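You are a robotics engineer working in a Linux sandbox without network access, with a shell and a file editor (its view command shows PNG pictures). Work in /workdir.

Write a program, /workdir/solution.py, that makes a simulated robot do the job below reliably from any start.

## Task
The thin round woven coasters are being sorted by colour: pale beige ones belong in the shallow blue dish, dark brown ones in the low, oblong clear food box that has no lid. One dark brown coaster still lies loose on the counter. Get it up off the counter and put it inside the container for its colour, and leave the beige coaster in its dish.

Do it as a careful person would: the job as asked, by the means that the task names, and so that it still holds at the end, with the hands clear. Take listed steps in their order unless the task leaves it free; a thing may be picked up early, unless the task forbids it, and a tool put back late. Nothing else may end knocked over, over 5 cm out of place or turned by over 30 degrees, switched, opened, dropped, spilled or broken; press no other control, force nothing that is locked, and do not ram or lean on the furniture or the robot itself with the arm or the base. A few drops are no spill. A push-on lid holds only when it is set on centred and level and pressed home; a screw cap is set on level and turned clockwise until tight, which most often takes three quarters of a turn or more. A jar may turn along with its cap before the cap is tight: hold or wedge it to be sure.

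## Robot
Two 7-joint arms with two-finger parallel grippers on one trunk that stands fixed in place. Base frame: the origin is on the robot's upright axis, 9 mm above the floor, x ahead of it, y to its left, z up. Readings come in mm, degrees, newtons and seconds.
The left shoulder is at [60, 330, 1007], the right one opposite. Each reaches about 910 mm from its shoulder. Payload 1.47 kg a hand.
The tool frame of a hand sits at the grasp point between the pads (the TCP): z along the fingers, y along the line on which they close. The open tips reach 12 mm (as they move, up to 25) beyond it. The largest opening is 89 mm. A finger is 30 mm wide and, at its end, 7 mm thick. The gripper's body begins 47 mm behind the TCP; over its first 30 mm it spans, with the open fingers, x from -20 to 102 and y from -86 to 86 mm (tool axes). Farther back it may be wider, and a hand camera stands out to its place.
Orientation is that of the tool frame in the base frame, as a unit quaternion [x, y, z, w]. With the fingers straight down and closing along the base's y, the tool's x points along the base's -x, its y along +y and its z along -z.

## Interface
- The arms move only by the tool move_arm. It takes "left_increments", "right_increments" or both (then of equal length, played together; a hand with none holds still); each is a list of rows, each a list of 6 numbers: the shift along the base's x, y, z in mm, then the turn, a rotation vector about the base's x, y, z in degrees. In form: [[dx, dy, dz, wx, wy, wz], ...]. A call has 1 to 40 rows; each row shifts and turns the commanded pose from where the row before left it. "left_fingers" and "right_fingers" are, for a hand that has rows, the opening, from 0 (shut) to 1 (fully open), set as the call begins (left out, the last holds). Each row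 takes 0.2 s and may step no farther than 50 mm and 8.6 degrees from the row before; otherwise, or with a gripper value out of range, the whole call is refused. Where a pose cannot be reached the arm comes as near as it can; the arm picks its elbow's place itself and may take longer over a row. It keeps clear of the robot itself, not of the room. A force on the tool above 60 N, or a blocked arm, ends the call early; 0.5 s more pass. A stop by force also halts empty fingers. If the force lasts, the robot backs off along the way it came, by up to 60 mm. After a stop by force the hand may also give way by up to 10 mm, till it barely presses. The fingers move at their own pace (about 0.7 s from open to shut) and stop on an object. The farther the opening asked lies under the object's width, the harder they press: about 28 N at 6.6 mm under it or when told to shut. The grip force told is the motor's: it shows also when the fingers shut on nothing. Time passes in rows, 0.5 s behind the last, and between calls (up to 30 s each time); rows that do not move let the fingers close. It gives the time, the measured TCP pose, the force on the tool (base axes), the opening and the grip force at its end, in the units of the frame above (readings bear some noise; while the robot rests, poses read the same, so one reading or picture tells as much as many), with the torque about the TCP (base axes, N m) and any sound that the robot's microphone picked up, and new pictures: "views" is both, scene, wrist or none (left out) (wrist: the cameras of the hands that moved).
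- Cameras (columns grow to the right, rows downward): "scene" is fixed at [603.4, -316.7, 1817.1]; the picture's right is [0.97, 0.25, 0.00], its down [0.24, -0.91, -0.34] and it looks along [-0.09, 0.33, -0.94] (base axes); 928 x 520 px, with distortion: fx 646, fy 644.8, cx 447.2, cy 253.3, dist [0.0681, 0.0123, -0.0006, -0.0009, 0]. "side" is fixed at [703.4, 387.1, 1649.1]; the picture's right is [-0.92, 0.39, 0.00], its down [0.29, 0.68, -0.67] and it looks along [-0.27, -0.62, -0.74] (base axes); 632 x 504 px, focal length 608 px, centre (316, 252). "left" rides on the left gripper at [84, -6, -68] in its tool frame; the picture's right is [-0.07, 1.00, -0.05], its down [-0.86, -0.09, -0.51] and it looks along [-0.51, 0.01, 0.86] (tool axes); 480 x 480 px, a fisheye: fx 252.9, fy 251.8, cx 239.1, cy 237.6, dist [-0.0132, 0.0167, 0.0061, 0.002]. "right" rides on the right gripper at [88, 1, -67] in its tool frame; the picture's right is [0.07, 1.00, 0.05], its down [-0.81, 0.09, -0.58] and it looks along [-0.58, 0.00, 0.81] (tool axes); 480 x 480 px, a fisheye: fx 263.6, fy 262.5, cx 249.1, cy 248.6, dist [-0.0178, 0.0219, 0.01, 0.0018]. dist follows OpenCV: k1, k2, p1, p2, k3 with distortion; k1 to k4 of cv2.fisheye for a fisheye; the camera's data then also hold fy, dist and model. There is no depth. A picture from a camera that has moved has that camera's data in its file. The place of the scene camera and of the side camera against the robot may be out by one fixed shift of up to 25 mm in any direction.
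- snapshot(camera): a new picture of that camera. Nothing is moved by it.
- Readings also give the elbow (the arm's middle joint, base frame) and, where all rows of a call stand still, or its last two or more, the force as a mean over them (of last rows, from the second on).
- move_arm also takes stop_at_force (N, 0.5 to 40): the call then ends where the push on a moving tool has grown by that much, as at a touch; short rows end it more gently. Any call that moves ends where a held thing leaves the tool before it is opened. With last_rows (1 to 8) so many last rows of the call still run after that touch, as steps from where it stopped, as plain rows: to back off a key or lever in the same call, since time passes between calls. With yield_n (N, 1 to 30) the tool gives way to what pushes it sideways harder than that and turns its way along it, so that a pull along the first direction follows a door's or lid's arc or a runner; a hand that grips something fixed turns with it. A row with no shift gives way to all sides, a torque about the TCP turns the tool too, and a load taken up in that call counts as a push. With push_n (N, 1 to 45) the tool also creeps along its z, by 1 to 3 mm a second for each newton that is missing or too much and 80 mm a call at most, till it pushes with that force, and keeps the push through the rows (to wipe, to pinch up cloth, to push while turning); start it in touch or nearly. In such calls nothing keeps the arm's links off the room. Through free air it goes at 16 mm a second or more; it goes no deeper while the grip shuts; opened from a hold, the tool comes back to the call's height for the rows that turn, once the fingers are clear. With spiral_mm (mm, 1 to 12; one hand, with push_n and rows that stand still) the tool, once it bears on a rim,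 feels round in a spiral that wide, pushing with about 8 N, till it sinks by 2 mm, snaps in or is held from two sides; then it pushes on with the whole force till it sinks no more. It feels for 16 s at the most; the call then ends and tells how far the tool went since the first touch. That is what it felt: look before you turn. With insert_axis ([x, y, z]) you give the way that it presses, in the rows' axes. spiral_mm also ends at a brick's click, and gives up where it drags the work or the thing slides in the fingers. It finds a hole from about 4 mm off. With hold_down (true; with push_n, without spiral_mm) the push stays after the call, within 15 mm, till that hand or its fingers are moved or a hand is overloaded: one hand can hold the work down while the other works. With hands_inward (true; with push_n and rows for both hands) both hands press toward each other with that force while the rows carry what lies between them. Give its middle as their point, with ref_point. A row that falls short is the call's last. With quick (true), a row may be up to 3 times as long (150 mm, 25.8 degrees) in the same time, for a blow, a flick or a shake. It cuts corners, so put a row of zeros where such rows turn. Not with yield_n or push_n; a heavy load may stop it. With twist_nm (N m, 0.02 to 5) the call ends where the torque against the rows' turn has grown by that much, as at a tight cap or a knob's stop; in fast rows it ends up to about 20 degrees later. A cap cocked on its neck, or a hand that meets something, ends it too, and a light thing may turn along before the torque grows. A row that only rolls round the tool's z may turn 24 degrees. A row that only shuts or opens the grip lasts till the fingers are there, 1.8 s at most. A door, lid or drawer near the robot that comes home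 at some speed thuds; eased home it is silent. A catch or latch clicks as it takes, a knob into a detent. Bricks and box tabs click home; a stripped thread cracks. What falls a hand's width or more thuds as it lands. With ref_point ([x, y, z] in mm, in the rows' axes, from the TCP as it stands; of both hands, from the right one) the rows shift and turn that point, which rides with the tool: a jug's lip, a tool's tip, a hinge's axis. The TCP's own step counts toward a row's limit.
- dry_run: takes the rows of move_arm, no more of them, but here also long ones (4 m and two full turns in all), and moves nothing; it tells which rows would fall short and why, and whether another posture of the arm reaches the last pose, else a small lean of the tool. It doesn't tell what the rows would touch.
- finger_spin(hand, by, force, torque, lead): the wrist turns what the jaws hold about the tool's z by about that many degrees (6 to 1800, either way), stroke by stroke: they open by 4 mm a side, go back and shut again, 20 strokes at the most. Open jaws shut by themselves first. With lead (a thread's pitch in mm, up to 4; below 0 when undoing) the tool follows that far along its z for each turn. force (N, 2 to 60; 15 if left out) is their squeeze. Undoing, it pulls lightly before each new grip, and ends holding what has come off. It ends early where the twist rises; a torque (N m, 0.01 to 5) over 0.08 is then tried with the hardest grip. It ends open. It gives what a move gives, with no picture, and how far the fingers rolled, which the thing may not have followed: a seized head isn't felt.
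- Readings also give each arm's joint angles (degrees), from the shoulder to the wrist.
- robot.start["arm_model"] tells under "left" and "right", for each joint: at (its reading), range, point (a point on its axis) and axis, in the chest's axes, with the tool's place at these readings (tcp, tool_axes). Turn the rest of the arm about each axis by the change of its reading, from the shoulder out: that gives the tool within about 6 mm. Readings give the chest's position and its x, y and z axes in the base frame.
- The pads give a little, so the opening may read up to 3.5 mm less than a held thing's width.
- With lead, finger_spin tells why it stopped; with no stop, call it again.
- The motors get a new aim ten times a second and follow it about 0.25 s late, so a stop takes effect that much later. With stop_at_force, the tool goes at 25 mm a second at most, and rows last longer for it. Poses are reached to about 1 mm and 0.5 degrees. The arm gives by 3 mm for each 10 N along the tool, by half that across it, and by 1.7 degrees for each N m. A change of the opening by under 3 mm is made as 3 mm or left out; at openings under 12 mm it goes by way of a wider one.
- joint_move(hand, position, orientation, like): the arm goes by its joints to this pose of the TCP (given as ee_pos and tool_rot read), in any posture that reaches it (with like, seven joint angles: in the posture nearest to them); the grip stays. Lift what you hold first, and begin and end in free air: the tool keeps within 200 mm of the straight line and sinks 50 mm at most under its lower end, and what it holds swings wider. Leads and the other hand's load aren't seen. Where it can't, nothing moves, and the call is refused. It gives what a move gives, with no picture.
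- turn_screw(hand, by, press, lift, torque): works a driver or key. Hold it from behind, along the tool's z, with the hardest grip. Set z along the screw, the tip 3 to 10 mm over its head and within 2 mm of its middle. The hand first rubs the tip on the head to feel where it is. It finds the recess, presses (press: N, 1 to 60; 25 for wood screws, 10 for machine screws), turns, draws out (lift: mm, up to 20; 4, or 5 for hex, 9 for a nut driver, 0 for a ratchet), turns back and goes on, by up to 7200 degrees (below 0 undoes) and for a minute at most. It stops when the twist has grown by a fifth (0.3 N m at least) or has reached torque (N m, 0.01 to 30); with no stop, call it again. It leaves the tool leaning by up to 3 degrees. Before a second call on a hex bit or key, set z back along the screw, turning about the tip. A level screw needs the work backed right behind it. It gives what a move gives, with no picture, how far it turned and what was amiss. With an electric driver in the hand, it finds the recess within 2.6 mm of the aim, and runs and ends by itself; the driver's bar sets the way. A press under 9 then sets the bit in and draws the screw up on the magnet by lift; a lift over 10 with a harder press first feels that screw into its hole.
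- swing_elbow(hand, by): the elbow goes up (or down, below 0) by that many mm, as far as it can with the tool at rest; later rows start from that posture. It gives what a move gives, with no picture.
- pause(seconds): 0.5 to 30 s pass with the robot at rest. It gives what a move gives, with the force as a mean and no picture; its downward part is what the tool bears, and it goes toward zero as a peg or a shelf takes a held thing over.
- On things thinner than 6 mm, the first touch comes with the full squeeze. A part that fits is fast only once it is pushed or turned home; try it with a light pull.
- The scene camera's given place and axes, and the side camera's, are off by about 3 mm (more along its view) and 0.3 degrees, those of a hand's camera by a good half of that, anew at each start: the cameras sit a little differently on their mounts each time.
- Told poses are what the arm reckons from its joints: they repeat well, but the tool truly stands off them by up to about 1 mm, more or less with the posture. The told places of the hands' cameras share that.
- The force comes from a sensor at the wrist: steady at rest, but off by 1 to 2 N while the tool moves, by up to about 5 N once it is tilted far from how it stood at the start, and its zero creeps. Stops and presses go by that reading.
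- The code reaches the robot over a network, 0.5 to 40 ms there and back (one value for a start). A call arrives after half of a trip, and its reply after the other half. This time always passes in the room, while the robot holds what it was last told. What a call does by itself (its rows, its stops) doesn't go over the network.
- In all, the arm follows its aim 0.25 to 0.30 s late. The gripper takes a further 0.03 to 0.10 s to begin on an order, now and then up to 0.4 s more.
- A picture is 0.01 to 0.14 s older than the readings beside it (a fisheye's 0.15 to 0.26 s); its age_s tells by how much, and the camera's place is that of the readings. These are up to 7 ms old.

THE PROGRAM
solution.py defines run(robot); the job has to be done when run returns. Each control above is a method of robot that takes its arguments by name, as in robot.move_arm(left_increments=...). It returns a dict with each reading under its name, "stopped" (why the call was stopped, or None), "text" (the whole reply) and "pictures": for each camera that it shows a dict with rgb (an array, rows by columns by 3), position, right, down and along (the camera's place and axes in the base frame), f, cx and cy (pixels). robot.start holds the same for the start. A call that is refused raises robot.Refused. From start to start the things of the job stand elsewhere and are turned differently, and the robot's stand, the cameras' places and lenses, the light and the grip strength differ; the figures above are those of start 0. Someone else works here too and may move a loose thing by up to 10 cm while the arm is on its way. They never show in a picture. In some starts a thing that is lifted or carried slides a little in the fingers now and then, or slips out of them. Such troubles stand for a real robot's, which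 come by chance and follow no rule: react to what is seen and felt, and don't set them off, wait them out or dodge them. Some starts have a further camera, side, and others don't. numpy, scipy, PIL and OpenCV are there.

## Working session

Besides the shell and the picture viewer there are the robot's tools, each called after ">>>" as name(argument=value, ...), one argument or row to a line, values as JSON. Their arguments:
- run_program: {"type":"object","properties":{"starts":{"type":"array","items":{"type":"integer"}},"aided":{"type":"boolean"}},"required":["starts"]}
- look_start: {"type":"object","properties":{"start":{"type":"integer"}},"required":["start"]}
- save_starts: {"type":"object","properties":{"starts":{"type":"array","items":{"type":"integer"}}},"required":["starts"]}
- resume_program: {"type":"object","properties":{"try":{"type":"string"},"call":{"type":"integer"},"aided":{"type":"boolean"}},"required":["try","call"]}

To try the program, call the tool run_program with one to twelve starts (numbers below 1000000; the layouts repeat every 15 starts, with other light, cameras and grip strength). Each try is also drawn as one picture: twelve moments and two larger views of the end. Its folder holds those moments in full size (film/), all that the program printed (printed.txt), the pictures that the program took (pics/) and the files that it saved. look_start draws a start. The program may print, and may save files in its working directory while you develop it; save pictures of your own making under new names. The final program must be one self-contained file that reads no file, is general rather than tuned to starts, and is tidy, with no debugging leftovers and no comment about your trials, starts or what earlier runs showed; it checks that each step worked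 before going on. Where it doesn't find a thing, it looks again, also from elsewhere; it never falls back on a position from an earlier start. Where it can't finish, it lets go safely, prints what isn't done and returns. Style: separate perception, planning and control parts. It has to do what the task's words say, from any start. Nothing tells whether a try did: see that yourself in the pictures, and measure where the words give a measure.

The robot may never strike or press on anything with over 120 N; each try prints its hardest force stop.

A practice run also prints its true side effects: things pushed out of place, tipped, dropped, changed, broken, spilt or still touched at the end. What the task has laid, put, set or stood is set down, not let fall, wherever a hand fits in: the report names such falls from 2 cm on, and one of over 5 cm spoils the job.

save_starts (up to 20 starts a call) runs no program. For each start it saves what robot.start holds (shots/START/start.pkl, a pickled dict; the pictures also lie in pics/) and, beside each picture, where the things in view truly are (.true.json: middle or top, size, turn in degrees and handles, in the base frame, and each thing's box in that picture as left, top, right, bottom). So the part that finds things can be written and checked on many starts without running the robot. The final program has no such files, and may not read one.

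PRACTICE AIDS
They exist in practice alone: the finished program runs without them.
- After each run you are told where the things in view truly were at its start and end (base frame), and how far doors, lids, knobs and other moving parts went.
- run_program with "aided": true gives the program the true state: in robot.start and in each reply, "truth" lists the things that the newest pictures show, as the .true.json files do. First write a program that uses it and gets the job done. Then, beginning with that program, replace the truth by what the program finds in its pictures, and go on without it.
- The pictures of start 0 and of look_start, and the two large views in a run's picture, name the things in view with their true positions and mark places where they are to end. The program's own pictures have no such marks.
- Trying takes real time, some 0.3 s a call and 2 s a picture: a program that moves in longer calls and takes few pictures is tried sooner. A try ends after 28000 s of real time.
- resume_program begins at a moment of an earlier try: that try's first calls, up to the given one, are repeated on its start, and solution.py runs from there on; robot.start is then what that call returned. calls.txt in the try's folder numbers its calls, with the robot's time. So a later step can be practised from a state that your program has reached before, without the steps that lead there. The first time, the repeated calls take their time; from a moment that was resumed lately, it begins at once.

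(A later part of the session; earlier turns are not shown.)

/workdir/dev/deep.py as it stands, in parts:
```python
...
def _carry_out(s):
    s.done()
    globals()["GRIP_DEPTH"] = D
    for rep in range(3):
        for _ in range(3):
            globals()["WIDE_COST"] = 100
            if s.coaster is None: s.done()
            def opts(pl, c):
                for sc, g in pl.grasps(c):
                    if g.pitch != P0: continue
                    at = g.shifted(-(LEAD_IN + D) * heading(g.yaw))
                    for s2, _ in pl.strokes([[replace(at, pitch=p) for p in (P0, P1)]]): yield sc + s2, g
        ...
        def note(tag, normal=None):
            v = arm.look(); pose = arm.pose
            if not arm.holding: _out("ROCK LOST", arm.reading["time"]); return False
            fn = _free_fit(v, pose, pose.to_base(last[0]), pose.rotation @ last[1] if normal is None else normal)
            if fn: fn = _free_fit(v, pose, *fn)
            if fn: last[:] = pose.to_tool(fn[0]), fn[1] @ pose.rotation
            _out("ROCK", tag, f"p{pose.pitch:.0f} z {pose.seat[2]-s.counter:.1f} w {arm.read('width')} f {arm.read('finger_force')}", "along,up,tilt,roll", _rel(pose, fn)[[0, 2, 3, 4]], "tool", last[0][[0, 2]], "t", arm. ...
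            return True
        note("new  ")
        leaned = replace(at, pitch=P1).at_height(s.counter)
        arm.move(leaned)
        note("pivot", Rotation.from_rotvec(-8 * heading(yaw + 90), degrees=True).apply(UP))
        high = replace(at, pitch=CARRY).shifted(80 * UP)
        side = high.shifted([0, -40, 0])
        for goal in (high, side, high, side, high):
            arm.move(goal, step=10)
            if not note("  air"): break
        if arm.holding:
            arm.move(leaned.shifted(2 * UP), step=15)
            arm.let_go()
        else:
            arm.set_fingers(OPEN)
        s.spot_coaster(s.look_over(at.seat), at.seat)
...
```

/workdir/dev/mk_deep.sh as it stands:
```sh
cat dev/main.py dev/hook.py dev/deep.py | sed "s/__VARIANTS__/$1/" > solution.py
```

```bash
cd /workdir && for d in runs/040*; do echo == $d; grep ROCK $d/trace.txt | sed 's/ROCK //; s/along,up,tilt,roll//'; done
```

```text
== runs/040_start102
new   p-0 z 0.7 w 88.3 f 23.5  [15.2  5.3  0.4  0.1] tool [0.2 6.7] t 39.3
pivot p40 z 2.5 w 88.3 f 24.0  [  9.4  14.9 -14.7   1.6] tool [1.8 6.7] t 41.4
  air p30 z 76.6 w 88.3 f 23.6  [12.4 13.  -3.4  2.9] tool [2.2 6.9] t 43.9
  air p30 z 81.3 w 88.3 f 23.7  [12.3 13.3 -3.8  2.4] tool [2.3 6.7] t 45.8
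  air p30 z 80.5 w 88.3 f 24.2  [12.5 13.4 -3.7  1.8] tool [2.5 6.6] t 47.6
  air p30 z 81.8 w 88.3 f 23.9  [12.1 12.6 -3.3  2.6] tool [1.8 7. ] t 49.4
  air p30 z 80.7 w 88.3 f 23.9  [12.3 12.6 -3.3  2.6] tool [1.9 7.2] t 51.2
new   p0 z 0.5 w 88.3 f 26.3  [15.9  5.3  0.5 -0.2] tool [0.9 6.8] t 78.7
pivot p40 z 6.3 w 88.3 f 26.1  [  9.7  15.8 -20.9   0.8] tool [2.5 6.1] t 80.5
  air p30 z 74.2 w 88.3 f 25.8  [ 12.7  13.7 -11.2   0.2] tool [2.8 6.3] t 82.9
  air p30 z 81.0 w 88.3 f 26.7  [ 12.2  13.8 -11.8   0.6] tool [2.5 6.3] t 84.8
  air p30 z 80.8 w 88.3 f 25.6  [ 12.3  14.1 -11.3   0.7] tool [2.7 5.9] t 86.4
  air p30 z 80.9 w 88.3 f 26.0  [ 12.3  13.8 -11.8   0.6] tool [2.6 6.3] t 88.2
  air p30 z 80.0 w 88.3 f 26.1  [ 12.3  13.8 -11.1   0.3] tool [2.5 6.1] t 90.1
new   p0 z 0.9 w 88.1 f 25.7  [15.7  4.8  0.5 -0.2] tool [0.7 7.2] t 116.7
pivot p40 z 6.2 w 88.3 f 26.3  [  9.4  15.7 -20.7   0.6] tool [2.3 6. ] t 118.8
  air p30 z 72.5 w 88.3 f 25.9  [ 11.8  13.9 -10.7   0.1] tool [2.2 5.8] t 121.2
  air p30 z 81.2 w 88.3 f 25.9  [ 11.9  14.  -10.9   0.1] tool [2.3 5.8] t 122.8
  air p30 z 81.4 w 88.3 f 26.1  [ 11.5  14.1 -10.9   0.5] tool [2.  5.5] t 124.6
  air p30 z 81.1 w 88.3 f 26.4  [ 12.3  14.2 -11.    0.5] tool [2.8 5.9] t 126.5
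  air p30 z 81.3 w 88.3 f 26.2  [ 11.6  13.5 -10.8  -0. ] tool [1.8 6.1] t 128.3
== runs/040_start103
none
== runs/040_start112
none
== runs/040_start134
new   p-0 z 0.8 w 88.4 f 23.8  [13.5  4.8  0.7 -0.2] tool [-1.5  7.2] t 43.2
pivot p40 z 1.2 w 88.4 f 23.9  [  8.7  14.1 -11.    0.2] tool [0.7 6.7] t 45.2
  air p30 z 77.8 w 88.4 f 23.4  [10.6 12.1 -1.7 -0.6] tool [0.2 6.9] t 47.7
  air p30 z 80.4 w 88.4 f 23.0  [11.  12.5 -1.4 -0.1] tool [0.8 6.7] t 49.3
  air p30 z 81.0 w 88.4 f 22.9  [11.  12.3 -1.2 -0.1] tool [0.7 6.8] t 51.2
  air p30 z 81.2 w 88.4 f 23.0  [10.4 12.4 -1.3  0. ] tool [0.2 6.5] t 53.2
  air p30 z 81.2 w 88.4 f 22.9  [10.7 12.1 -1.5 -0. ] tool [0.4 6.9] t 55.1
new   p0 z 0.7 w 88.7 f 27.1  [13.   4.9  0.4  0.2] tool [-2.   7.2] t 81.7
pivot p40 z 0.5 w 88.7 f 27.1  [ 8.5 12.7 -7.7  3.5] tool [-0.3  7.7] t 83.7
  air p30 z 78.5 w 88.7 f 27.1  [10.4 11.2  1.8  3.7] tool [-0.4  7.6] t 86.4
  air p30 z 80.5 w 88.7 f 26.6  [10.3 11.5  1.9  3.5] tool [-0.3  7.2] t 88.2
  air p30 z 82.0 w 88.7 f 26.4  [10.7 11.   2.4  3.6] tool [-0.3  7.7] t 90.0
  air p30 z 81.2 w 88.7 f 26.5  [10.5 10.9  1.8  3.7] tool [-0.4  7.9] t 91.7
  air p30 z 80.3 w 88.7 f 26.2  [10.1 11.1  2.   3.5] tool [-0.7  7.4] t 93.3
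new   p-0 z 0.8 w 88.7 f 24.1  [12.2  4.8  0.6 -0.3] tool [-2.8  7.1] t 119.9
pivot p40 z 0.7 w 88.4 f 23.9  [ 8.1 12.3 -7.2  3.3] tool [-0.9  7.8] t 122.0
  air p30 z 77.5 w 88.4 f 23.8  [ 9.8 11.2  1.9  2.8] tool [-1.   7.3] t 124.6
  air p30 z 82.1 w 88.4 f 24.2  [ 9.6 10.9  2.3  3.5] tool [-1.3  7.4] t 126.5
  air p30 z 81.0 w 88.4 f 24.3  [ 9.9 10.7  2.2  3.1] tool [-1.1  7.7] t 128.1
  air p30 z 80.4 w 88.4 f 23.8  [ 9.4 10.9  2.2  3. ] tool [-1.4  7.3] t 129.8
  air p29 z 81.1 w 88.4 f 24.2  [10.  11.2  2.6  3.4] tool [-0.8  7.2] t 131.6
== runs/040_start152
none
== runs/040_start153
new   p-0 z 0.3 w 88.8 f 24.4  [ 7.   5.6  0.5 -0.3] tool [-8.   6.4] t 38.2
pivot p40 z 2.4 w 88.8 f 24.0  [ 4.   9.3 -7.1  3.4] tool [-6.   7.4] t 40.2
  air p31 z 77.0 w 88.8 f 24.2  [5.4 8.4 2.  4. ] tool [-6.   7.5] t 42.6
  air p30 z 81.3 w 88.8 f 24.2  [5.3 8.  2.7 3.2] tool [-6.4  7.7] t 44.5
  air p30 z 80.6 w 88.8 f 23.8  [5.1 8.1 2.7 3.7] tool [-6.5  7.5] t 46.1
  air p30 z 81.3 w 88.8 f 24.1  [5.3 8.3 2.7 3.1] tool [-6.2  7.5] t 47.9
  air p30 z 81.1 w 88.8 f 23.8  [5.3 8.3 2.7 3.7] tool [-6.2  7.4] t 49.8
new   p-0 z 0.6 w 88.8 f 24.3  [14.6  4.9  0.7 -0. ] tool [-0.4  7.1] t 78.0
pivot p40 z 1.6 w 88.8 f 24.6  [  9.1  13.9 -13.    3.7] tool [0.8 7.1] t 80.0
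  air p31 z 77.5 w 88.8 f 24.2  [11.2 11.7 -3.5  3.6] tool [0.6 7.7] t 82.5
  air p30 z 81.4 w 88.8 f 24.4  [11.8 11.9 -2.6  3.1] tool [1.1 7.5] t 84.3
  air p30 z 80.5 w 88.8 f 23.8  [11.6 12.  -2.8  3.3] tool [1.  7.4] t 86.1
  air p30 z 81.2 w 88.8 f 23.7  [11.5 11.6 -2.9  3.2] tool [0.8 7.7] t 87.8
  air p30 z 80.7 w 88.8 f 23.7  [11.8 12.1 -2.8  3.2] tool [1.3 7.4] t 89.6
new   p-0 z 0.4 w 88.0 f 25.9  [14.1  5.3  0.7  0.1] tool [-0.9  6.7] t 117.8
pivot p39 z 5.9 w 88.5 f 27.0  [  8.6  13.6 -20.    0.1] tool [0.2 7. ] t 119.9
  air p31 z 73.6 w 88.5 f 26.0  [ 10.6  12.9 -10.8   0.7] tool [0.7 6.3] t 122.3
  air p30 z 81.1 w 88.5 f 26.0  [ 10.9  12.5 -10.1  -0.4] tool [0.7 6.7] t 124.2
  air p30 z 81.3 w 88.5 f 25.9  [10.7 12.  -9.6  0.4] tool [0.3 6.8] t 126.0
  air p30 z 80.7 w 88.5 f 25.5  [ 11.   12.6 -10.2   0.1] tool [0.9 6.7] t 127.8
  air p30 z 81.9 w 88.5 f 26.3  [ 10.6  12.3 -10.1   0.2] tool [0.4 6.7] t 129.4
== runs/040_start154
new   p-0 z 0.7 w 88.4 f 19.8  [15.4  5.8  0.1 -0. ] tool [0.4 6.2] t 45.9
pivot p40 z 1.9 w 88.4 f 19.5  [  9.6  16.  -13.   -0.2] tool [2.6 5.9] t 48.0
  air p30 z 78.4 w 88.4 f 19.5  [11.7 14.1 -3.5 -0.9] tool [2.2 5.7] t 50.5
  air p30 z 81.0 w 88.4 f 19.5  [11.3 13.9 -3.3 -0.7] tool [1.8 5.7] t 52.4
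  air p30 z 80.3 w 88.4 f 19.9  [12.2 14.6 -3.4 -0.8] tool [2.8 5.4] t 54.1
  air p30 z 81.2 w 88.4 f 19.9  [11.7 14.3 -3.3 -0.6] tool [2.3 5.5] t 55.8
  air p30 z 80.8 w 88.4 f 20.1  [12.8  9.1  0.8  0.1] tool [ 0.7 10.5] t 57.5
none
== runs/040_start155
new   p-0 z 0.7 w 89.0 f 26.8  [15.8  5.2  0.5  0.1] tool [0.8 6.8] t 38.2
pivot p40 z 2.2 w 89.0 f 26.2  [ 10.2  15.2 -11.9   3.6] tool [2.6 7. ] t 40.2
  air p30 z 77.4 w 89.0 f 26.5  [12.8 13.4 -2.3  4. ] tool [2.8 6.9] t 42.7
  air p30 z 81.0 w 89.0 f 26.5  [12.8 13.2 -2.   3.9] tool [2.7 6.8] t 44.6
  air p30 z 80.9 w 89.0 f 26.7  [13.1 13.2 -1.9  3.9] tool [2.9 7. ] t 46.2
  air p30 z 81.3 w 89.0 f 26.4  [12.5 13.  -2.4  3.4] tool [2.3 7. ] t 48.1
  air p30 z 80.2 w 89.0 f 26.9  [13.  13.2 -2.4  3.9] tool [2.9 7.2] t 50.0
new   p0 z 0.7 w 88.3 f 23.6  [13.7  5.   0.4 -0.4] tool [-1.3  7. ] t 76.3
pivot p40 z 1.1 w 88.3 f 23.2  [  8.8  14.7 -10.3   1.9] tool [1.2 6.3] t 78.1
  air p30 z 77.9 w 88.3 f 23.3  [11.1 12.9 -0.6  1.7] tool [1.1 6.5] t 80.6
  air p30 z 80.8 w 88.3 f 22.8  [11.3 12.8 -0.6  1.8] tool [1.2 6.6] t 82.3
LOST 83.7
new   p0 z 0.5 w 89.0 f 26.9  [13.4  5.3  0.3 -0.5] tool [-1.6  6.8] t 103.0
pivot p40 z 3.3 w 89.0 f 27.1  [  8.   14.1 -12.    3.4] tool [0.2 6.4] t 105.1
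  air p30 z 76.7 w 88.3 f 25.9  [12.1  8.2  1.4 -0.2] tool [-0.4 10.9] t 107.5
  air p30 z 81.1 w 88.3 f 25.8  [12.5  7.7  1.3  0. ] tool [-0.4 11.5] t 109.2
  air p30 z 81.2 w 88.3 f 25.3  [12.4  7.8  1.1 -0.1] tool [-0.3 11.5] t 110.8
  air p30 z 80.7 w 88.3 f 25.4  [12.3  8.   1.2  0.1] tool [-0.4 11.3] t 112.5
  air p30 z 81.7 w 88.3 f 25.4  [12.6  7.2  1.2 -0.1] tool [-0.5 12.1] t 114.4
== runs/040_start158
new   p0 z 0.7 w 88.3 f 23.6  [13.4  4.8  0.4  0.3] tool [-1.5  7.2] t 44.2
pivot p40 z 0.6 w 88.3 f 23.1  [  8.6  15.1 -11.1   0.7] tool [1.3 6. ] t 46.3
  air p30 z 78.5 w 88.3 f 23.5  [11.1 12.8 -1.5  1.9] tool [1.  6.5] t 48.9
  air p30 z 80.2 w 88.3 f 23.3  [11.3 13.  -1.2  2.2] tool [1.3 6.3] t 50.8
  air p30 z 81.4 w 88.3 f 23.0  [11.3 12.8 -1.2  1.5] tool [1.2 6.5] t 52.4
  air p30 z 80.9 w 88.3 f 23.5  [10.9 13.1 -1.2  1.6] tool [0.9 6.1] t 54.2
  air p30 z 81.1 w 88.3 f 23.4  [11.1 12.8 -1.6  1.7] tool [1.  6.5] t 56.1
new   p-0 z 0.7 w 88.3 f 23.4  [14.8  4.9  0.4 -0.2] tool [-0.2  7.1] t 82.7
pivot p40 z 1.0 w 88.3 f 23.9  [  9.1  14.9 -11.8   0.1] tool [1.6 6.4] t 84.8
  air p30 z 78.4 w 88.3 f 23.5  [11.7 13.3 -1.5 -0. ] tool [1.7 6.3] t 87.2
  air p30 z 80.9 w 88.3 f 23.8  [11.7 13.1 -2.  -0.5] tool [1.7 6.6] t 89.0
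  air p30 z 80.9 w 88.3 f 23.4  [11.7 13.  -1.6  0. ] tool [1.6 6.6] t 90.6
  air p30 z 81.3 w 88.3 f 22.7  [11.9 12.4 -1.7 -0.3] tool [1.5 7.2] t 92.5
  air p30 z 80.4 w 88.3 f 23.0  [11.6 13.2 -1.6  0. ] tool [1.6 6.4] t 94.3
new   p-0 z 0.7 w 88.3 f 26.5  [13.9  4.9  0.4 -0.2] tool [-1.1  7.1] t 120.6
pivot p40 z 0.4 w 88.3 f 25.3  [  9.   14.4 -10.    0.9] tool [1.2 6.7] t 122.7
  air p30 z 79.3 w 88.0 f 25.9  [11.2  7.6  3.8 -0.2] tool [-1.5 11.1] t 125.3
  air p30 z 80.9 w 88.0 f 25.7  [11.2  7.4  3.4 -0.8] tool [-1.6 11.2] t 127.0
  air p30 z 81.6 w 88.0 f 25.5  [11.3  7.4  4.3  0.5] tool [-1.5 11.1] t 128.8
  air p30 z 80.8 w 88.0 f 25.8  [11.5  7.8  3.5 -0.8] tool [-1.2 11. ] t 130.7
  air p30 z 80.2 w 88.0 f 26.2  [11.2  7.5  3.9 -0.2] tool [-1.6 11.1] t 132.5
== runs/040_start164
new   p0 z 0.2 w 88.3 f 22.1  [14.6  5.7  0.3  0.3] tool [-0.4  6.3] t 44.2
pivot p40 z 0.1 w 88.3 f 21.5  [  9.5  15.3 -13.8  -0.6] tool [2.1 6.3] t 46.0
  air p31 z 79.4 w 88.3 f 21.9  [11.5 13.8 -4.8 -0.4] tool [1.9 6. ] t 48.6
  air p30 z 81.0 w 88.3 f 21.3  [11.1 13.9 -4.2 -0.3] tool [1.6 5.5] t 50.5
  air p30 z 81.7 w 88.3 f 21.9  [12.2 12.7 -4.4 -0.7] tool [1.9 7.1] t 52.3
  air p30 z 81.0 w 88.3 f 21.8  [11.6 13.  -4.3 -0.3] tool [1.6 6.5] t 54.1
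  air p30 z 81.0 w 88.3 f 21.5  [11.4 13.3 -4.1 -0.4] tool [1.5 6.1] t 56.1
new   p-0 z 0.9 w 88.3 f 21.5  [14.8  4.9  0.3 -0. ] tool [-0.2  7. ] t 82.3
pivot p40 z 0.6 w 88.3 f 21.6  [  9.5  15.2 -13.7  -0.1] tool [2.  6.5] t 84.3
LOST 86.9
new   p-0 z 0.7 w 88.3 f 22.1  [15.2  5.3  0.2 -0.1] tool [0.2 6.7] t 105.9
pivot p40 z 0.8 w 88.3 f 22.1  [  9.8  15.4 -14.4   0.1] tool [2.4 6.5] t 108.1
  air p30 z 77.7 w 88.3 f 22.2  [12.2 14.  -4.6  0.1] tool [2.5 6. ] t 110.7
LOST 112.3
```

```bash
cd /workdir && sed -i 's/for rep in range(3):/for rep in range(7):/; s/for goal in (high, side, high, side, high):/for goal in (high, side, high, side):/' dev/deep.py && sh dev/mk_deep.sh "0, 16, 40, 35"
```

```text
(no output)
```

>>> run_program(
  starts=[168,170,173,177,179,183,185,188,192,194,125,138],
  aided=true,
)

```text
start 168: the program ran to its end; ended at 301 s after 207 calls; force stops 0; side effects: none; picture: runs/041_start168/film.png
truly, at the start (base frame, mm): woven coaster middle [597.0, 258.0, 918.0], turned -171.0 degrees; foodbox top [648.0, -18.0, 919.0], turned -106.0 degrees; woven coaster middle [627.0, 397.0, 928.0], turned -88.0 degrees; shallow dish middle [627.0, 397.0, 930.0], turned -88.0 degrees
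truly, at the end (base frame, mm): woven coaster middle [597.0, 266.0, 918.0], turned -170.0 degrees; foodbox top [648.0, -18.0, 919.0], turned -106.0 degrees; woven coaster middle [627.0, 397.0, 928.0], turned -88.0 degrees; shallow dish middle [627.0, 397.0, 930.0], turned -88.0 degrees; back left burner knob middle [471.0, -502.0, 823.0], turned to 0.0 degrees (shut 0.0, open 180.0)
truly, parts that move: back left burner knob turns from 0 (shut) to 180 (open) degrees: 0 at the start, 0 to 0 on the way, 0 at the end
Not done properly: the dark coaster lies in the food box, but it slipped and fell in.

start 170: the program ran to its end; ended at 295 s after 215 calls; force stops 0; side effects: none; picture: runs/041_start170/film.png
truly, at the start (base frame, mm): woven coaster middle [607.0, 144.0, 925.0], turned -92.0 degrees; foodbox top [596.0, -119.0, 926.0], turned -4.0 degrees; food box middle [596.0, -119.0, 955.0], turned -4.0 degrees
truly, at the end (base frame, mm): woven coaster middle [567.0, 65.0, 925.0], turned -100.0 degrees; foodbox top [596.0, -119.0, 926.0], turned -4.0 degrees; food box middle [596.0, -119.0, 955.0], turned -4.0 degrees; woven coaster middle [708.0, 385.0, 936.0], turned -90.0 degrees; shallow dish middle [708.0, 385.0, 937.0], turned -90.0 degrees
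Not done properly: the dark coaster lies in the food box, but it slipped and fell in.

start 173: the program ran to its end; ended at 286 s after 208 calls; force stops 0; side effects: none; picture: runs/041_start173/film.png
truly, at the start (base frame, mm): woven coaster middle [642.0, 152.0, 919.0], turned -29.0 degrees; foodbox top [693.0, -129.0, 920.0], turned -59.0 degrees; food box middle [693.0, -129.0, 948.0], turned -59.0 degrees
truly, at the end (base frame, mm): woven coaster middle [619.0, 162.0, 919.0], turned -27.0 degrees; foodbox top [693.0, -129.0, 920.0], turned -59.0 degrees; food box middle [693.0, -129.0, 948.0], turned -59.0 degrees
Not done properly: the dark coaster lies in the food box, but it slipped and fell in.

start 177: the program ran to its end; ended at 66 s after 42 calls; force stops 0; side effects: none; picture: runs/041_start177/film.png
truly, at the start (base frame, mm): woven coaster middle [625.0, 212.0, 932.0], turned -180.0 degrees; foodbox top [624.0, -13.0, 933.0], turned -150.0 degrees; food box middle [624.0, -13.0, 961.0], turned -150.0 degrees
truly, at the end (base frame, mm): woven coaster middle [653.0, 135.0, 932.0], turned -180.0 degrees; foodbox top [624.0, -13.0, 933.0], turned -150.0 degrees; back left burner knob middle [541.0, -511.0, 837.0], turned to 0.0 degrees (shut 0.0, open 180.0)
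truly, parts that move: back left burner knob turns from 0 (shut) to 180 (open) degrees: 0 at the start, 0 to 0 on the way, 0 at the end
Not done properly: the dark coaster lies in the food box, but it slipped and fell in.

start 179: the program ran to its end; ended at 44 s after 20 calls; force stops 0; side effects: none; picture: runs/041_start179/film.png
truly, at the start (base frame, mm): woven coaster middle [641.0, 94.0, 931.0], turned 95.0 degrees; foodbox top [729.0, -178.0, 932.0], turned 30.0 degrees
truly, at the end (base frame, mm): woven coaster middle [712.0, 34.0, 931.0], turned 96.0 degrees; foodbox top [729.0, -178.0, 932.0], turned 30.0 degrees; food box middle [729.0, -178.0, 961.0], turned 30.0 degrees
Not done properly: the dark coaster lies in the food box, but it slipped and fell in.

start 183: the program ran to its end; ended at 295 s after 207 calls; force stops 0; side effects: none; picture: runs/041_start183/film.png
truly, at the start (base frame, mm): woven coaster middle [597.0, 258.0, 918.0], turned -171.0 degrees; foodbox top [648.0, -18.0, 919.0], turned -106.0 degrees; food box middle [648.0, -18.0, 947.0], turned -106.0 degrees
truly, at the end (base frame, mm): woven coaster middle [593.0, 260.0, 918.0], turned 178.0 degrees; foodbox top [648.0, -18.0, 919.0], turned -106.0 degrees; woven coaster middle [627.0, 398.0, 928.0], turned -88.0 degrees; shallow dish middle [627.0, 398.0, 930.0], turned -88.0 degrees; back left burner knob middle [471.0, -502.0, 823.0], turned to 0.0 degrees (shut 0.0, open 180.0)
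truly, parts that move: back left burner knob turns from 0 (shut) to 180 (open) degrees: 0 at the start, 0 to 0 on the way, 0 at the end; blender pulse button slides from 0 (shut) to 4 (open) mm: -0 at the start, -0 to -0 on the way, -0 at the end; blender high button slides from 0 (shut) to 4 (open) mm: -0 at the start, -0 to -0 on the way, -0 at the end
Not done properly: the dark coaster lies in the food box, but it slipped and fell in.

start 185: the program ran to its end; ended at 302 s after 218 calls; force stops 0; side effects: none; picture: runs/041_start185/film.png
truly, at the start (base frame, mm): woven coaster middle [607.0, 144.0, 925.0], turned -92.0 degrees; foodbox top [596.0, -119.0, 926.0], turned -4.0 degrees; food box middle [596.0, -119.0, 955.0], turned -4.0 degrees
truly, at the end (base frame, mm): woven coaster middle [554.0, 141.0, 925.0], turned -89.0 degrees; foodbox top [596.0, -119.0, 926.0], turned -4.0 degrees; food box middle [596.0, -119.0, 955.0], turned -4.0 degrees; woven coaster middle [708.0, 385.0, 936.0], turned -90.0 degrees; shallow dish middle [708.0, 385.0, 937.0], turned -90.0 degrees
Not done properly: the dark coaster lies in the food box, but it slipped and fell in.

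start 188: the program ran to its end; ended at 285 s after 208 calls; force stops 0; side effects: none; picture: runs/041_start188/film.png
truly, at the start (base frame, mm): woven coaster middle [642.0, 152.0, 919.0], turned -29.0 degrees; foodbox top [693.0, -129.0, 920.0], turned -59.0 degrees; food box middle [693.0, -129.0, 948.0], turned -59.0 degrees
truly, at the end (base frame, mm): woven coaster middle [613.0, 169.0, 919.0], turned -28.0 degrees; foodbox top [693.0, -129.0, 920.0], turned -59.0 degrees; food box middle [693.0, -129.0, 948.0], turned -59.0 degrees
Not done properly: the dark coaster lies in the food box, but it slipped and fell in.

start 192: the program ran to its end; ended at 263 s after 192 calls; force stops 0; side effects: none; picture: runs/041_start192/film.png
truly, at the start (base frame, mm): woven coaster middle [625.0, 212.0, 932.0], turned -180.0 degrees; foodbox top [624.0, -13.0, 933.0], turned -150.0 degrees; food box middle [624.0, -13.0, 961.0], turned -150.0 degrees
truly, at the end (base frame, mm): woven coaster middle [593.0, 176.0, 932.0], turned -177.0 degrees; foodbox top [624.0, -13.0, 933.0], turned -150.0 degrees; back left burner knob middle [541.0, -511.0, 837.0], turned to 0.0 degrees (shut 0.0, open 180.0)
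truly, parts that move: back left burner knob turns from 0 (shut) to 180 (open) degrees: 0 at the start, 0 to 0 on the way, 0 at the end
Not done properly: the dark coaster lies in the food box, but it slipped and fell in.

start 194: the program ran to its end; ended at 45 s after 20 calls; force stops 0; side effects: none; picture: runs/041_start194/film.png
truly, at the start (base frame, mm): woven coaster middle [641.0, 94.0, 931.0], turned 95.0 degrees; foodbox top [729.0, -178.0, 932.0], turned 30.0 degrees
truly, at the end (base frame, mm): woven coaster middle [681.0, 41.0, 931.0], turned 94.0 degrees; foodbox top [729.0, -178.0, 932.0], turned 30.0 degrees; food box middle [729.0, -178.0, 961.0], turned 30.0 degrees
Not done properly: the dark coaster lies in the food box, but it slipped and fell in.

start 125: the program ran to its end; ended at 278 s after 198 calls; force stops 0; side effects: none; picture: runs/041_start125/film.png
truly, at the start (base frame, mm): woven coaster middle [607.0, 144.0, 925.0], turned -92.0 degrees; foodbox top [596.0, -119.0, 926.0], turned -4.0 degrees; food box middle [596.0, -119.0, 955.0], turned -4.0 degrees
truly, at the end (base frame, mm): woven coaster middle [577.0, 111.0, 925.0], turned -92.0 degrees; foodbox top [596.0, -119.0, 926.0], turned -4.0 degrees; food box middle [596.0, -119.0, 955.0], turned -4.0 degrees; woven coaster middle [708.0, 385.0, 936.0], turned -90.0 degrees; shallow dish middle [708.0, 385.0, 937.0], turned -90.0 degrees
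Not done properly: the dark coaster lies in the food box, but it slipped and fell in.

start 138: the program ran to its end; ended at 298 s after 207 calls; force stops 0; side effects: none; picture: runs/041_start138/film.png
truly, at the start (base frame, mm): woven coaster middle [597.0, 258.0, 918.0], turned -171.0 degrees; foodbox top [648.0, -18.0, 919.0], turned -106.0 degrees; food box middle [648.0, -18.0, 947.0], turned -106.0 degrees
truly, at the end (base frame, mm): woven coaster middle [597.0, 298.0, 918.0], turned -171.0 degrees; foodbox top [648.0, -18.0, 919.0], turned -106.0 degrees; woven coaster middle [628.0, 401.0, 928.0], turned -88.0 degrees; shallow dish middle [628.0, 402.0, 930.0], turned -88.0 degrees; back left burner knob middle [471.0, -502.0, 823.0], turned to 0.0 degrees (shut 0.0, open 180.0)
truly, parts that move: back left burner knob turns from 0 (shut) to 180 (open) degrees: 0 at the start, 0 to 0 on the way, 0 at the end
Not done properly: the dark coaster lies in the food box, but it slipped and fell in.
```

```bash
cd /workdir && cat > dev/deep_sum.py <<'E'
import sys,glob,re
for a in sys.argv[1:]:
  for d in sorted(glob.glob(f'runs/{a}_start*')):
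    out=[];prev=None
    for l in open(d+'/trace.txt'):
        if not l.startswith('ROCK'): continue
        if 'LOST' in l: out.append('LOST'); continue
        if 'none' in l: continue
        up=float(re.search(r'roll \[([^]]*)\]',l).group(1).split()[1])
        if 'new' in l: out.append('|')
        elif 'pivot' in l: prev=up-0.8; out.append(f'({up:.0f})')
        else:
            if abs(prev-up)>1.6: out.append(f'{prev-up:.1f}')
            prev=up
    print(d[5:],' '.join(out))
E
python3 dev/deep_sum.py 040 041
```

```text
040_start102 | (15) | (16) | (16)
040_start103 
040_start112 
040_start134 | (14) | (13) | (12)
040_start152 
040_start153 | (9) | (14) | (14)
040_start154 | (16) 5.2
040_start155 | (15) | (15) LOST | (14) 5.1
040_start158 | (15) | (15) | (14) 6.0
040_start164 | (15) | (15) LOST | (15) LOST
041_start125 | (15) | (16) 5.5 LOST | (16) | (15) | (14) | (15) | (15) 4.1
041_start138 | (14) | (15) 5.5 | (15) | (16) | (16) 6.1 | (15) | (15) 4.5
041_start168 | (16) | (15) | (16) | (16) | (16) | (15) | (15)
041_start170 | (15) | (10) | (8) | (14) | (13) | (14) | (14)
041_start173 | (15) | (16) | (15) | (15) | (15) | (14) | (14)
041_start177 | (16) LOST
041_start179 
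041_start183 | (14) | (10) | (14) | (15) | (14) | (15) | (14)
041_start185 | (12) | (11) | (14) | (13) | (13) | (11) | (11)
041_start188 | (15) | (14) | (14) | (14) | (14) | (15) | (12)
041_start192 | (15) 3.3 LOST | (15) | (15) | (15) | (13) 3.4 | (16) LOST | (14)
041_start194 
```

```bash
cd /workdir && for d in runs/036* runs/037*; do echo == $d; grep ROCK $d/trace.txt | sed -E 's/ROCK //; s/along,up,tilt,roll//; s/F \[[^]]*\]//'; done | cut -c1-110 | head -120
```

```text
== runs/036_start102
new p5 z 0.6 w 88.8 f 24.4   [2.4 5.1 0.6 0.3] tool [-12.2   7.2] t 36.8
    p35 z 2.6 w 88.8 f 25.0   [ 0.9  7.1 -4.   2.6] tool [-10.2   6.7] t 38.4
    p5 z 0.7 w 88.8 f 24.1   [3.  5.2 0.9 0.2] tool [-11.5   7.1] t 40.0
    p35 z 1.6 w 88.8 f 25.0   [ 1.4  7.3 -3.6  2.3] tool [-9.7  6.8] t 41.6
    p6 z 1.2 w 88.8 f 24.0   [ 3.5  5.1  1.4 -0.1] tool [-11.    7.3] t 43.3
    free
new p35 z 0.7 w 88.3 f 25.9   [2.4 5.2 0.3 0.4] tool [-10.    9.1] t 67.7
    p6 z 5.3 w 88.3 f 26.8   [3.9 3.6 4.6 0.5] tool [-10.8   8.8] t 69.3
    p34 z 0.7 w 88.3 f 26.0   [ 2.9  6.3 -1.2  0.4] tool [-9.1  8.3] t 71.0
    p6 z 2.2 w 88.3 f 27.2   [4.5 4.6 1.9 0.5] tool [-10.1   7.9] t 72.6
    p34 z 1.5 w 88.3 f 26.5   [ 2.5  7.9 -4.3  0.4] tool [-8.5  6.9] t 74.5
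    free
new p20 z 0.5 w 88.3 f 23.5   [ 2.3  5.   0.4 -0.5] tool [-11.2   8.1] t 98.9
    p45 z 1.5 w 88.1 f 23.6   [ 0.8  6.2 -0.6 -0.3] tool [-10.    8.1] t 100.5
    p21 z 2.2 w 88.3 f 23.2   [ 2.3  5.5  3.7 -0.3] tool [-10.9   7.7] t 102.1
    p44 z 0.5 w 88.3 f 23.4   [ 0.6  6.8 -0.   0.1] tool [-9.8  7.5] t 103.8
    p21 z 2.5 w 88.3 f 23.8   [ 2.3  6.1  5.3 -0.1] tool [-10.7   7.1] t 105.4
    free
== runs/036_start107
new p5 z 0.5 w 88.4 f 26.7   [ 0.8  5.1  0.5 -0.5] tool [-13.7   7. ] t 53.5
    p35 z 4.8 w 88.4 f 26.5   [-0.4  6.7 -6.2  0.4] tool [-11.5   6.3] t 55.1
    p6 z 1.6 w 88.4 f 26.4   [ 2.1  4.3  0.4 -0.5] tool [-12.5   7.9] t 56.7
    p34 z 0.7 w 88.4 f 25.9   [ 0.8  6.7 -0.8 -0.5] tool [-10.6   6.9] t 58.6
    p6 z 2.3 w 88.4 f 26.8   [ 2.4  5.   2.7 -0.6] tool [-12.1   7.3] t 60.2
    free
new p35 z 0.6 w 88.4 f 23.6   [2.8 5.1 0.9 0.6] tool [-9.8  9.4] t 84.3
    p5 z 1.4 w 88.4 f 23.4   [3.6 4.4 1.3 0.1] tool [-11.    7.9] t 86.0
    p35 z 6.2 w 88.4 f 23.3   [ 1.9  7.2 -9.7  0.9] tool [-9.3  7.2] t 87.6
    p5 z 1.0 w 88.4 f 24.0   [ 4.5  5.   1.6 -0.2] tool [-10.    7.4] t 89.5
    p35 z 0.9 w 88.4 f 23.8   [ 3.   8.3 -3.3  1.4] tool [-7.8  6.9] t 91.1
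    stuck
new p20 z 0.3 w 88.4 f 26.1   [3.  5.7 0.3 0. ] tool [-10.2   7.7] t 115.3
    p45 z 3.5 w 88.4 f 26.6   [ 1.4  6.6 -4.1 -1.5] tool [-9.4  8.3] t 117.0
    p21 z 2.7 w 88.4 f 26.4   [ 3.   5.7  3.8 -0.1] tool [-10.2   7.7] t 118.6
    p44 z 0.5 w 88.4 f 25.4   [ 1.6  7.2 -0.9 -0.8] tool [-8.8  7.9] t 120.3
    p21 z 2.5 w 88.4 f 26.4   [3.3 6.  4.1 0.3] tool [-9.8  7.5] t 121.9
    free
== runs/036_start113
new p5 z 0.5 w 88.4 f 23.8   [ 2.1  5.2  0.3 -0.3] tool [-12.4   7. ] t 59.4
    p35 z 0.5 w 88.4 f 23.1   [ 0.1  8.5 -1.   0.5] tool [-10.    5.1] t 61.1
    p5 z 1.5 w 88.4 f 23.5   [ 2.4  5.9  2.1 -0.4] tool [-12.1   6.3] t 62.9
    p35 z 1.3 w 88.4 f 23.6   [ 0.1  8.7 -2.3  0.4] tool [-9.9  4.9] t 64.5
    p5 z 3.4 w 88.4 f 23.4   [ 2.6  5.6  5.6 -0.5] tool [-11.9   6.7] t 66.2
    free
new p35 z 0.8 w 88.4 f 23.1   [1.7 5.3 0.5 0.4] tool [-10.5   8.6] t 90.2
    p5 z 1.6 w 88.4 f 23.5   [3.5 3.3 0.5 0.1] tool [-11.2   9. ] t 92.0
    p35 z 0.6 w 88.4 f 23.4   [ 1.8  6.8 -0.9  1.2] tool [-9.6  7.4] t 93.8
    p5 z 0.8 w 88.4 f 24.0   [3.7 3.7 0.6 0.1] tool [-11.    8.7] t 95.4
    p35 z 1.5 w 88.4 f 23.5   [ 2.   7.6 -3.3  0.5] tool [-9.   6.9] t 97.1
    free
new p20 z 0.6 w 88.4 f 23.2   [ 2.2  5.   0.8 -0.7] tool [-11.2   8. ] t 120.6
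    p45 z 1.1 w 88.0 f 22.6   [ 1.   7.4 -0.2 -1.2] tool [-9.1  7.5] t 122.2
    p20 z 1.8 w 88.4 f 23.0   [ 2.4  5.2  3.2 -0.8] tool [-11.    7.9] t 123.9
    p45 z 1.2 w 88.0 f 23.6   [ 0.7  8.4 -2.1 -1.3] tool [-8.6  6.5] t 125.5
    p20 z 1.0 w 88.4 f 24.0   [ 2.9  6.5  3.3 -0.5] tool [-10.1   6.9] t 127.2
    free
== runs/037_start102
none 20 [50, 0, 50, 0, 20]
new p24 z 0.7 w 88.3 f 26.3   [ 3.7  5.4  0.7 -0.4] tool [-9.4  8.6] t 50.5
    p25 z 2.1 w 88.3 f 26.2   [ 3.7  6.5 -2.6 -0.4] tool [-9.   7.7] t 54.7
    p25 z 0.6 w 88.3 f 25.9   [ 4.2  7.7 -1.5 -0. ] tool [-8.   6.8] t 58.9
    p25 z 0.7 w 88.3 f 26.5   [ 4.5  8.3 -1.7 -0.1] tool [-7.4  6.4] t 63.2
    p25 z 0.7 w 88.3 f 26.7   [ 5.1  8.9 -0.7 -0.5] tool [-6.6  6. ] t 67.4
    free
== runs/037_start106
new p20 z 0.5 w 88.4 f 23.6   [ 3.1  5.4  0.2 -0. ] tool [-10.3   8. ] t 37.8
    p19 z 0.7 w 88.4 f 23.4   [ 3.2  8.  -3.6 -0.2] tool [-9.4  5.5] t 44.2
    p21 z 1.1 w 88.4 f 23.3   [ 2.8  9.7 -6.4  0.3] tool [-8.9  3.9] t 50.7
    p20 z 0.9 w 88.1 f 22.2   [ 3.2 12.  -9.3  0.3] tool [-7.9  1.8] t 57.1
    p20 z 0.8 w 88.1 f 22.5   [ 4.5 16.4 -5.2  0.9] tool [-5.1 -1.8] t 63.6
    free
new p25 z 0.5 w 88.4 f 24.0   [1.4 5.5 0.3 0. ] tool [-11.5   7.6] t 88.9
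    p25 z 0.5 w 88.4 f 24.3   [ 1.7  6.9 -1.6  0.1] tool [-10.6   6.5] t 93.2
    p25 z 0.7 w 88.4 f 24.2   [ 1.6  8.1 -3.4 -0.3] tool [-10.1   5.3] t 97.4
    p25 z 0.8 w 88.4 f 23.7   [ 1.8  8.9 -3.3  0. ] tool [-9.6  4.7] t 101.7
    p25 z 0.3 w 88.4 f 24.0   [ 2.3 10.6 -0.9  0. ] tool [-8.5  3.4] t 106.1
    free
== runs/037_start107
none 20 [50, 0, 50, 0, 20]
new p25 z 0.4 w 88.4 f 23.4   [2.9 5.6 0.5 0.6] tool [-10.1   8.1] t 56.0
    p24 z 0.6 w 88.4 f 23.1   [ 3.7  6.2 -0.5  0.4] tool [-9.1  7.9] t 60.2
    p26 z 0.4 w 88.4 f 23.3   [4.2 7.  0.7 0.4] tool [-8.1  7.5] t 64.5
    p25 z 0.3 w 88.4 f 23.6   [4.9 7.9 2.5 0.7] tool [-7.2  7. ] t 68.7
    p25 z 0.4 w 88.4 f 23.4   [5.4 8.5 3.4 0.8] tool [-6.5  6.5] t 72.9
    free
== runs/037_start113
new p20 z 0.7 w 88.4 f 26.5   [2.3 4.9 0.7 0.1] tool [-11.2   8.2] t 44.1
    p19 z 0.4 w 88.4 f 26.1   [ 2.8  6.4 -1.1  0.1] tool [-10.2   6.8] t 50.6
    p20 z 1.4 w 88.4 f 25.8   [ 2.9  8.3 -4.7 -0.1] tool [-9.4  5.2] t 57.0
    p20 z 0.4 w 88.4 f 26.2   [ 3.6  9.6 -5.   0.2] tool [-8.4  4.2] t 63.5
    p21 z 1.7 w 88.4 f 25.9   [ 3.4 10.7 -8.3  0.4] tool [-8.1  3.1] t 69.9
    free
new p25 z 0.8 w 88.4 f 25.8   [ 2.5  5.   0.7 -0.6] tool [-10.6   8.6] t 93.9
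    p25 z 0.8 w 88.4 f 26.3   [ 2.7  5.3 -0.2 -0.4] tool [-10.4   8.3] t 98.1
    p25 z 0.7 w 88.4 f 26.3   [ 3.   6.5 -1.5 -0.4] tool [-9.5  7.3] t 102.3
    p25 z 0.8 w 88.4 f 25.8   [ 3.4  7.5 -2.8 -0.7] tool [-8.7  6.7] t 106.6
    p25 z 0.7 w 88.4 f 26.5   [ 4.   8.7 -3.4 -0.4] tool [-7.7  5.8] t 110.8
    free
```

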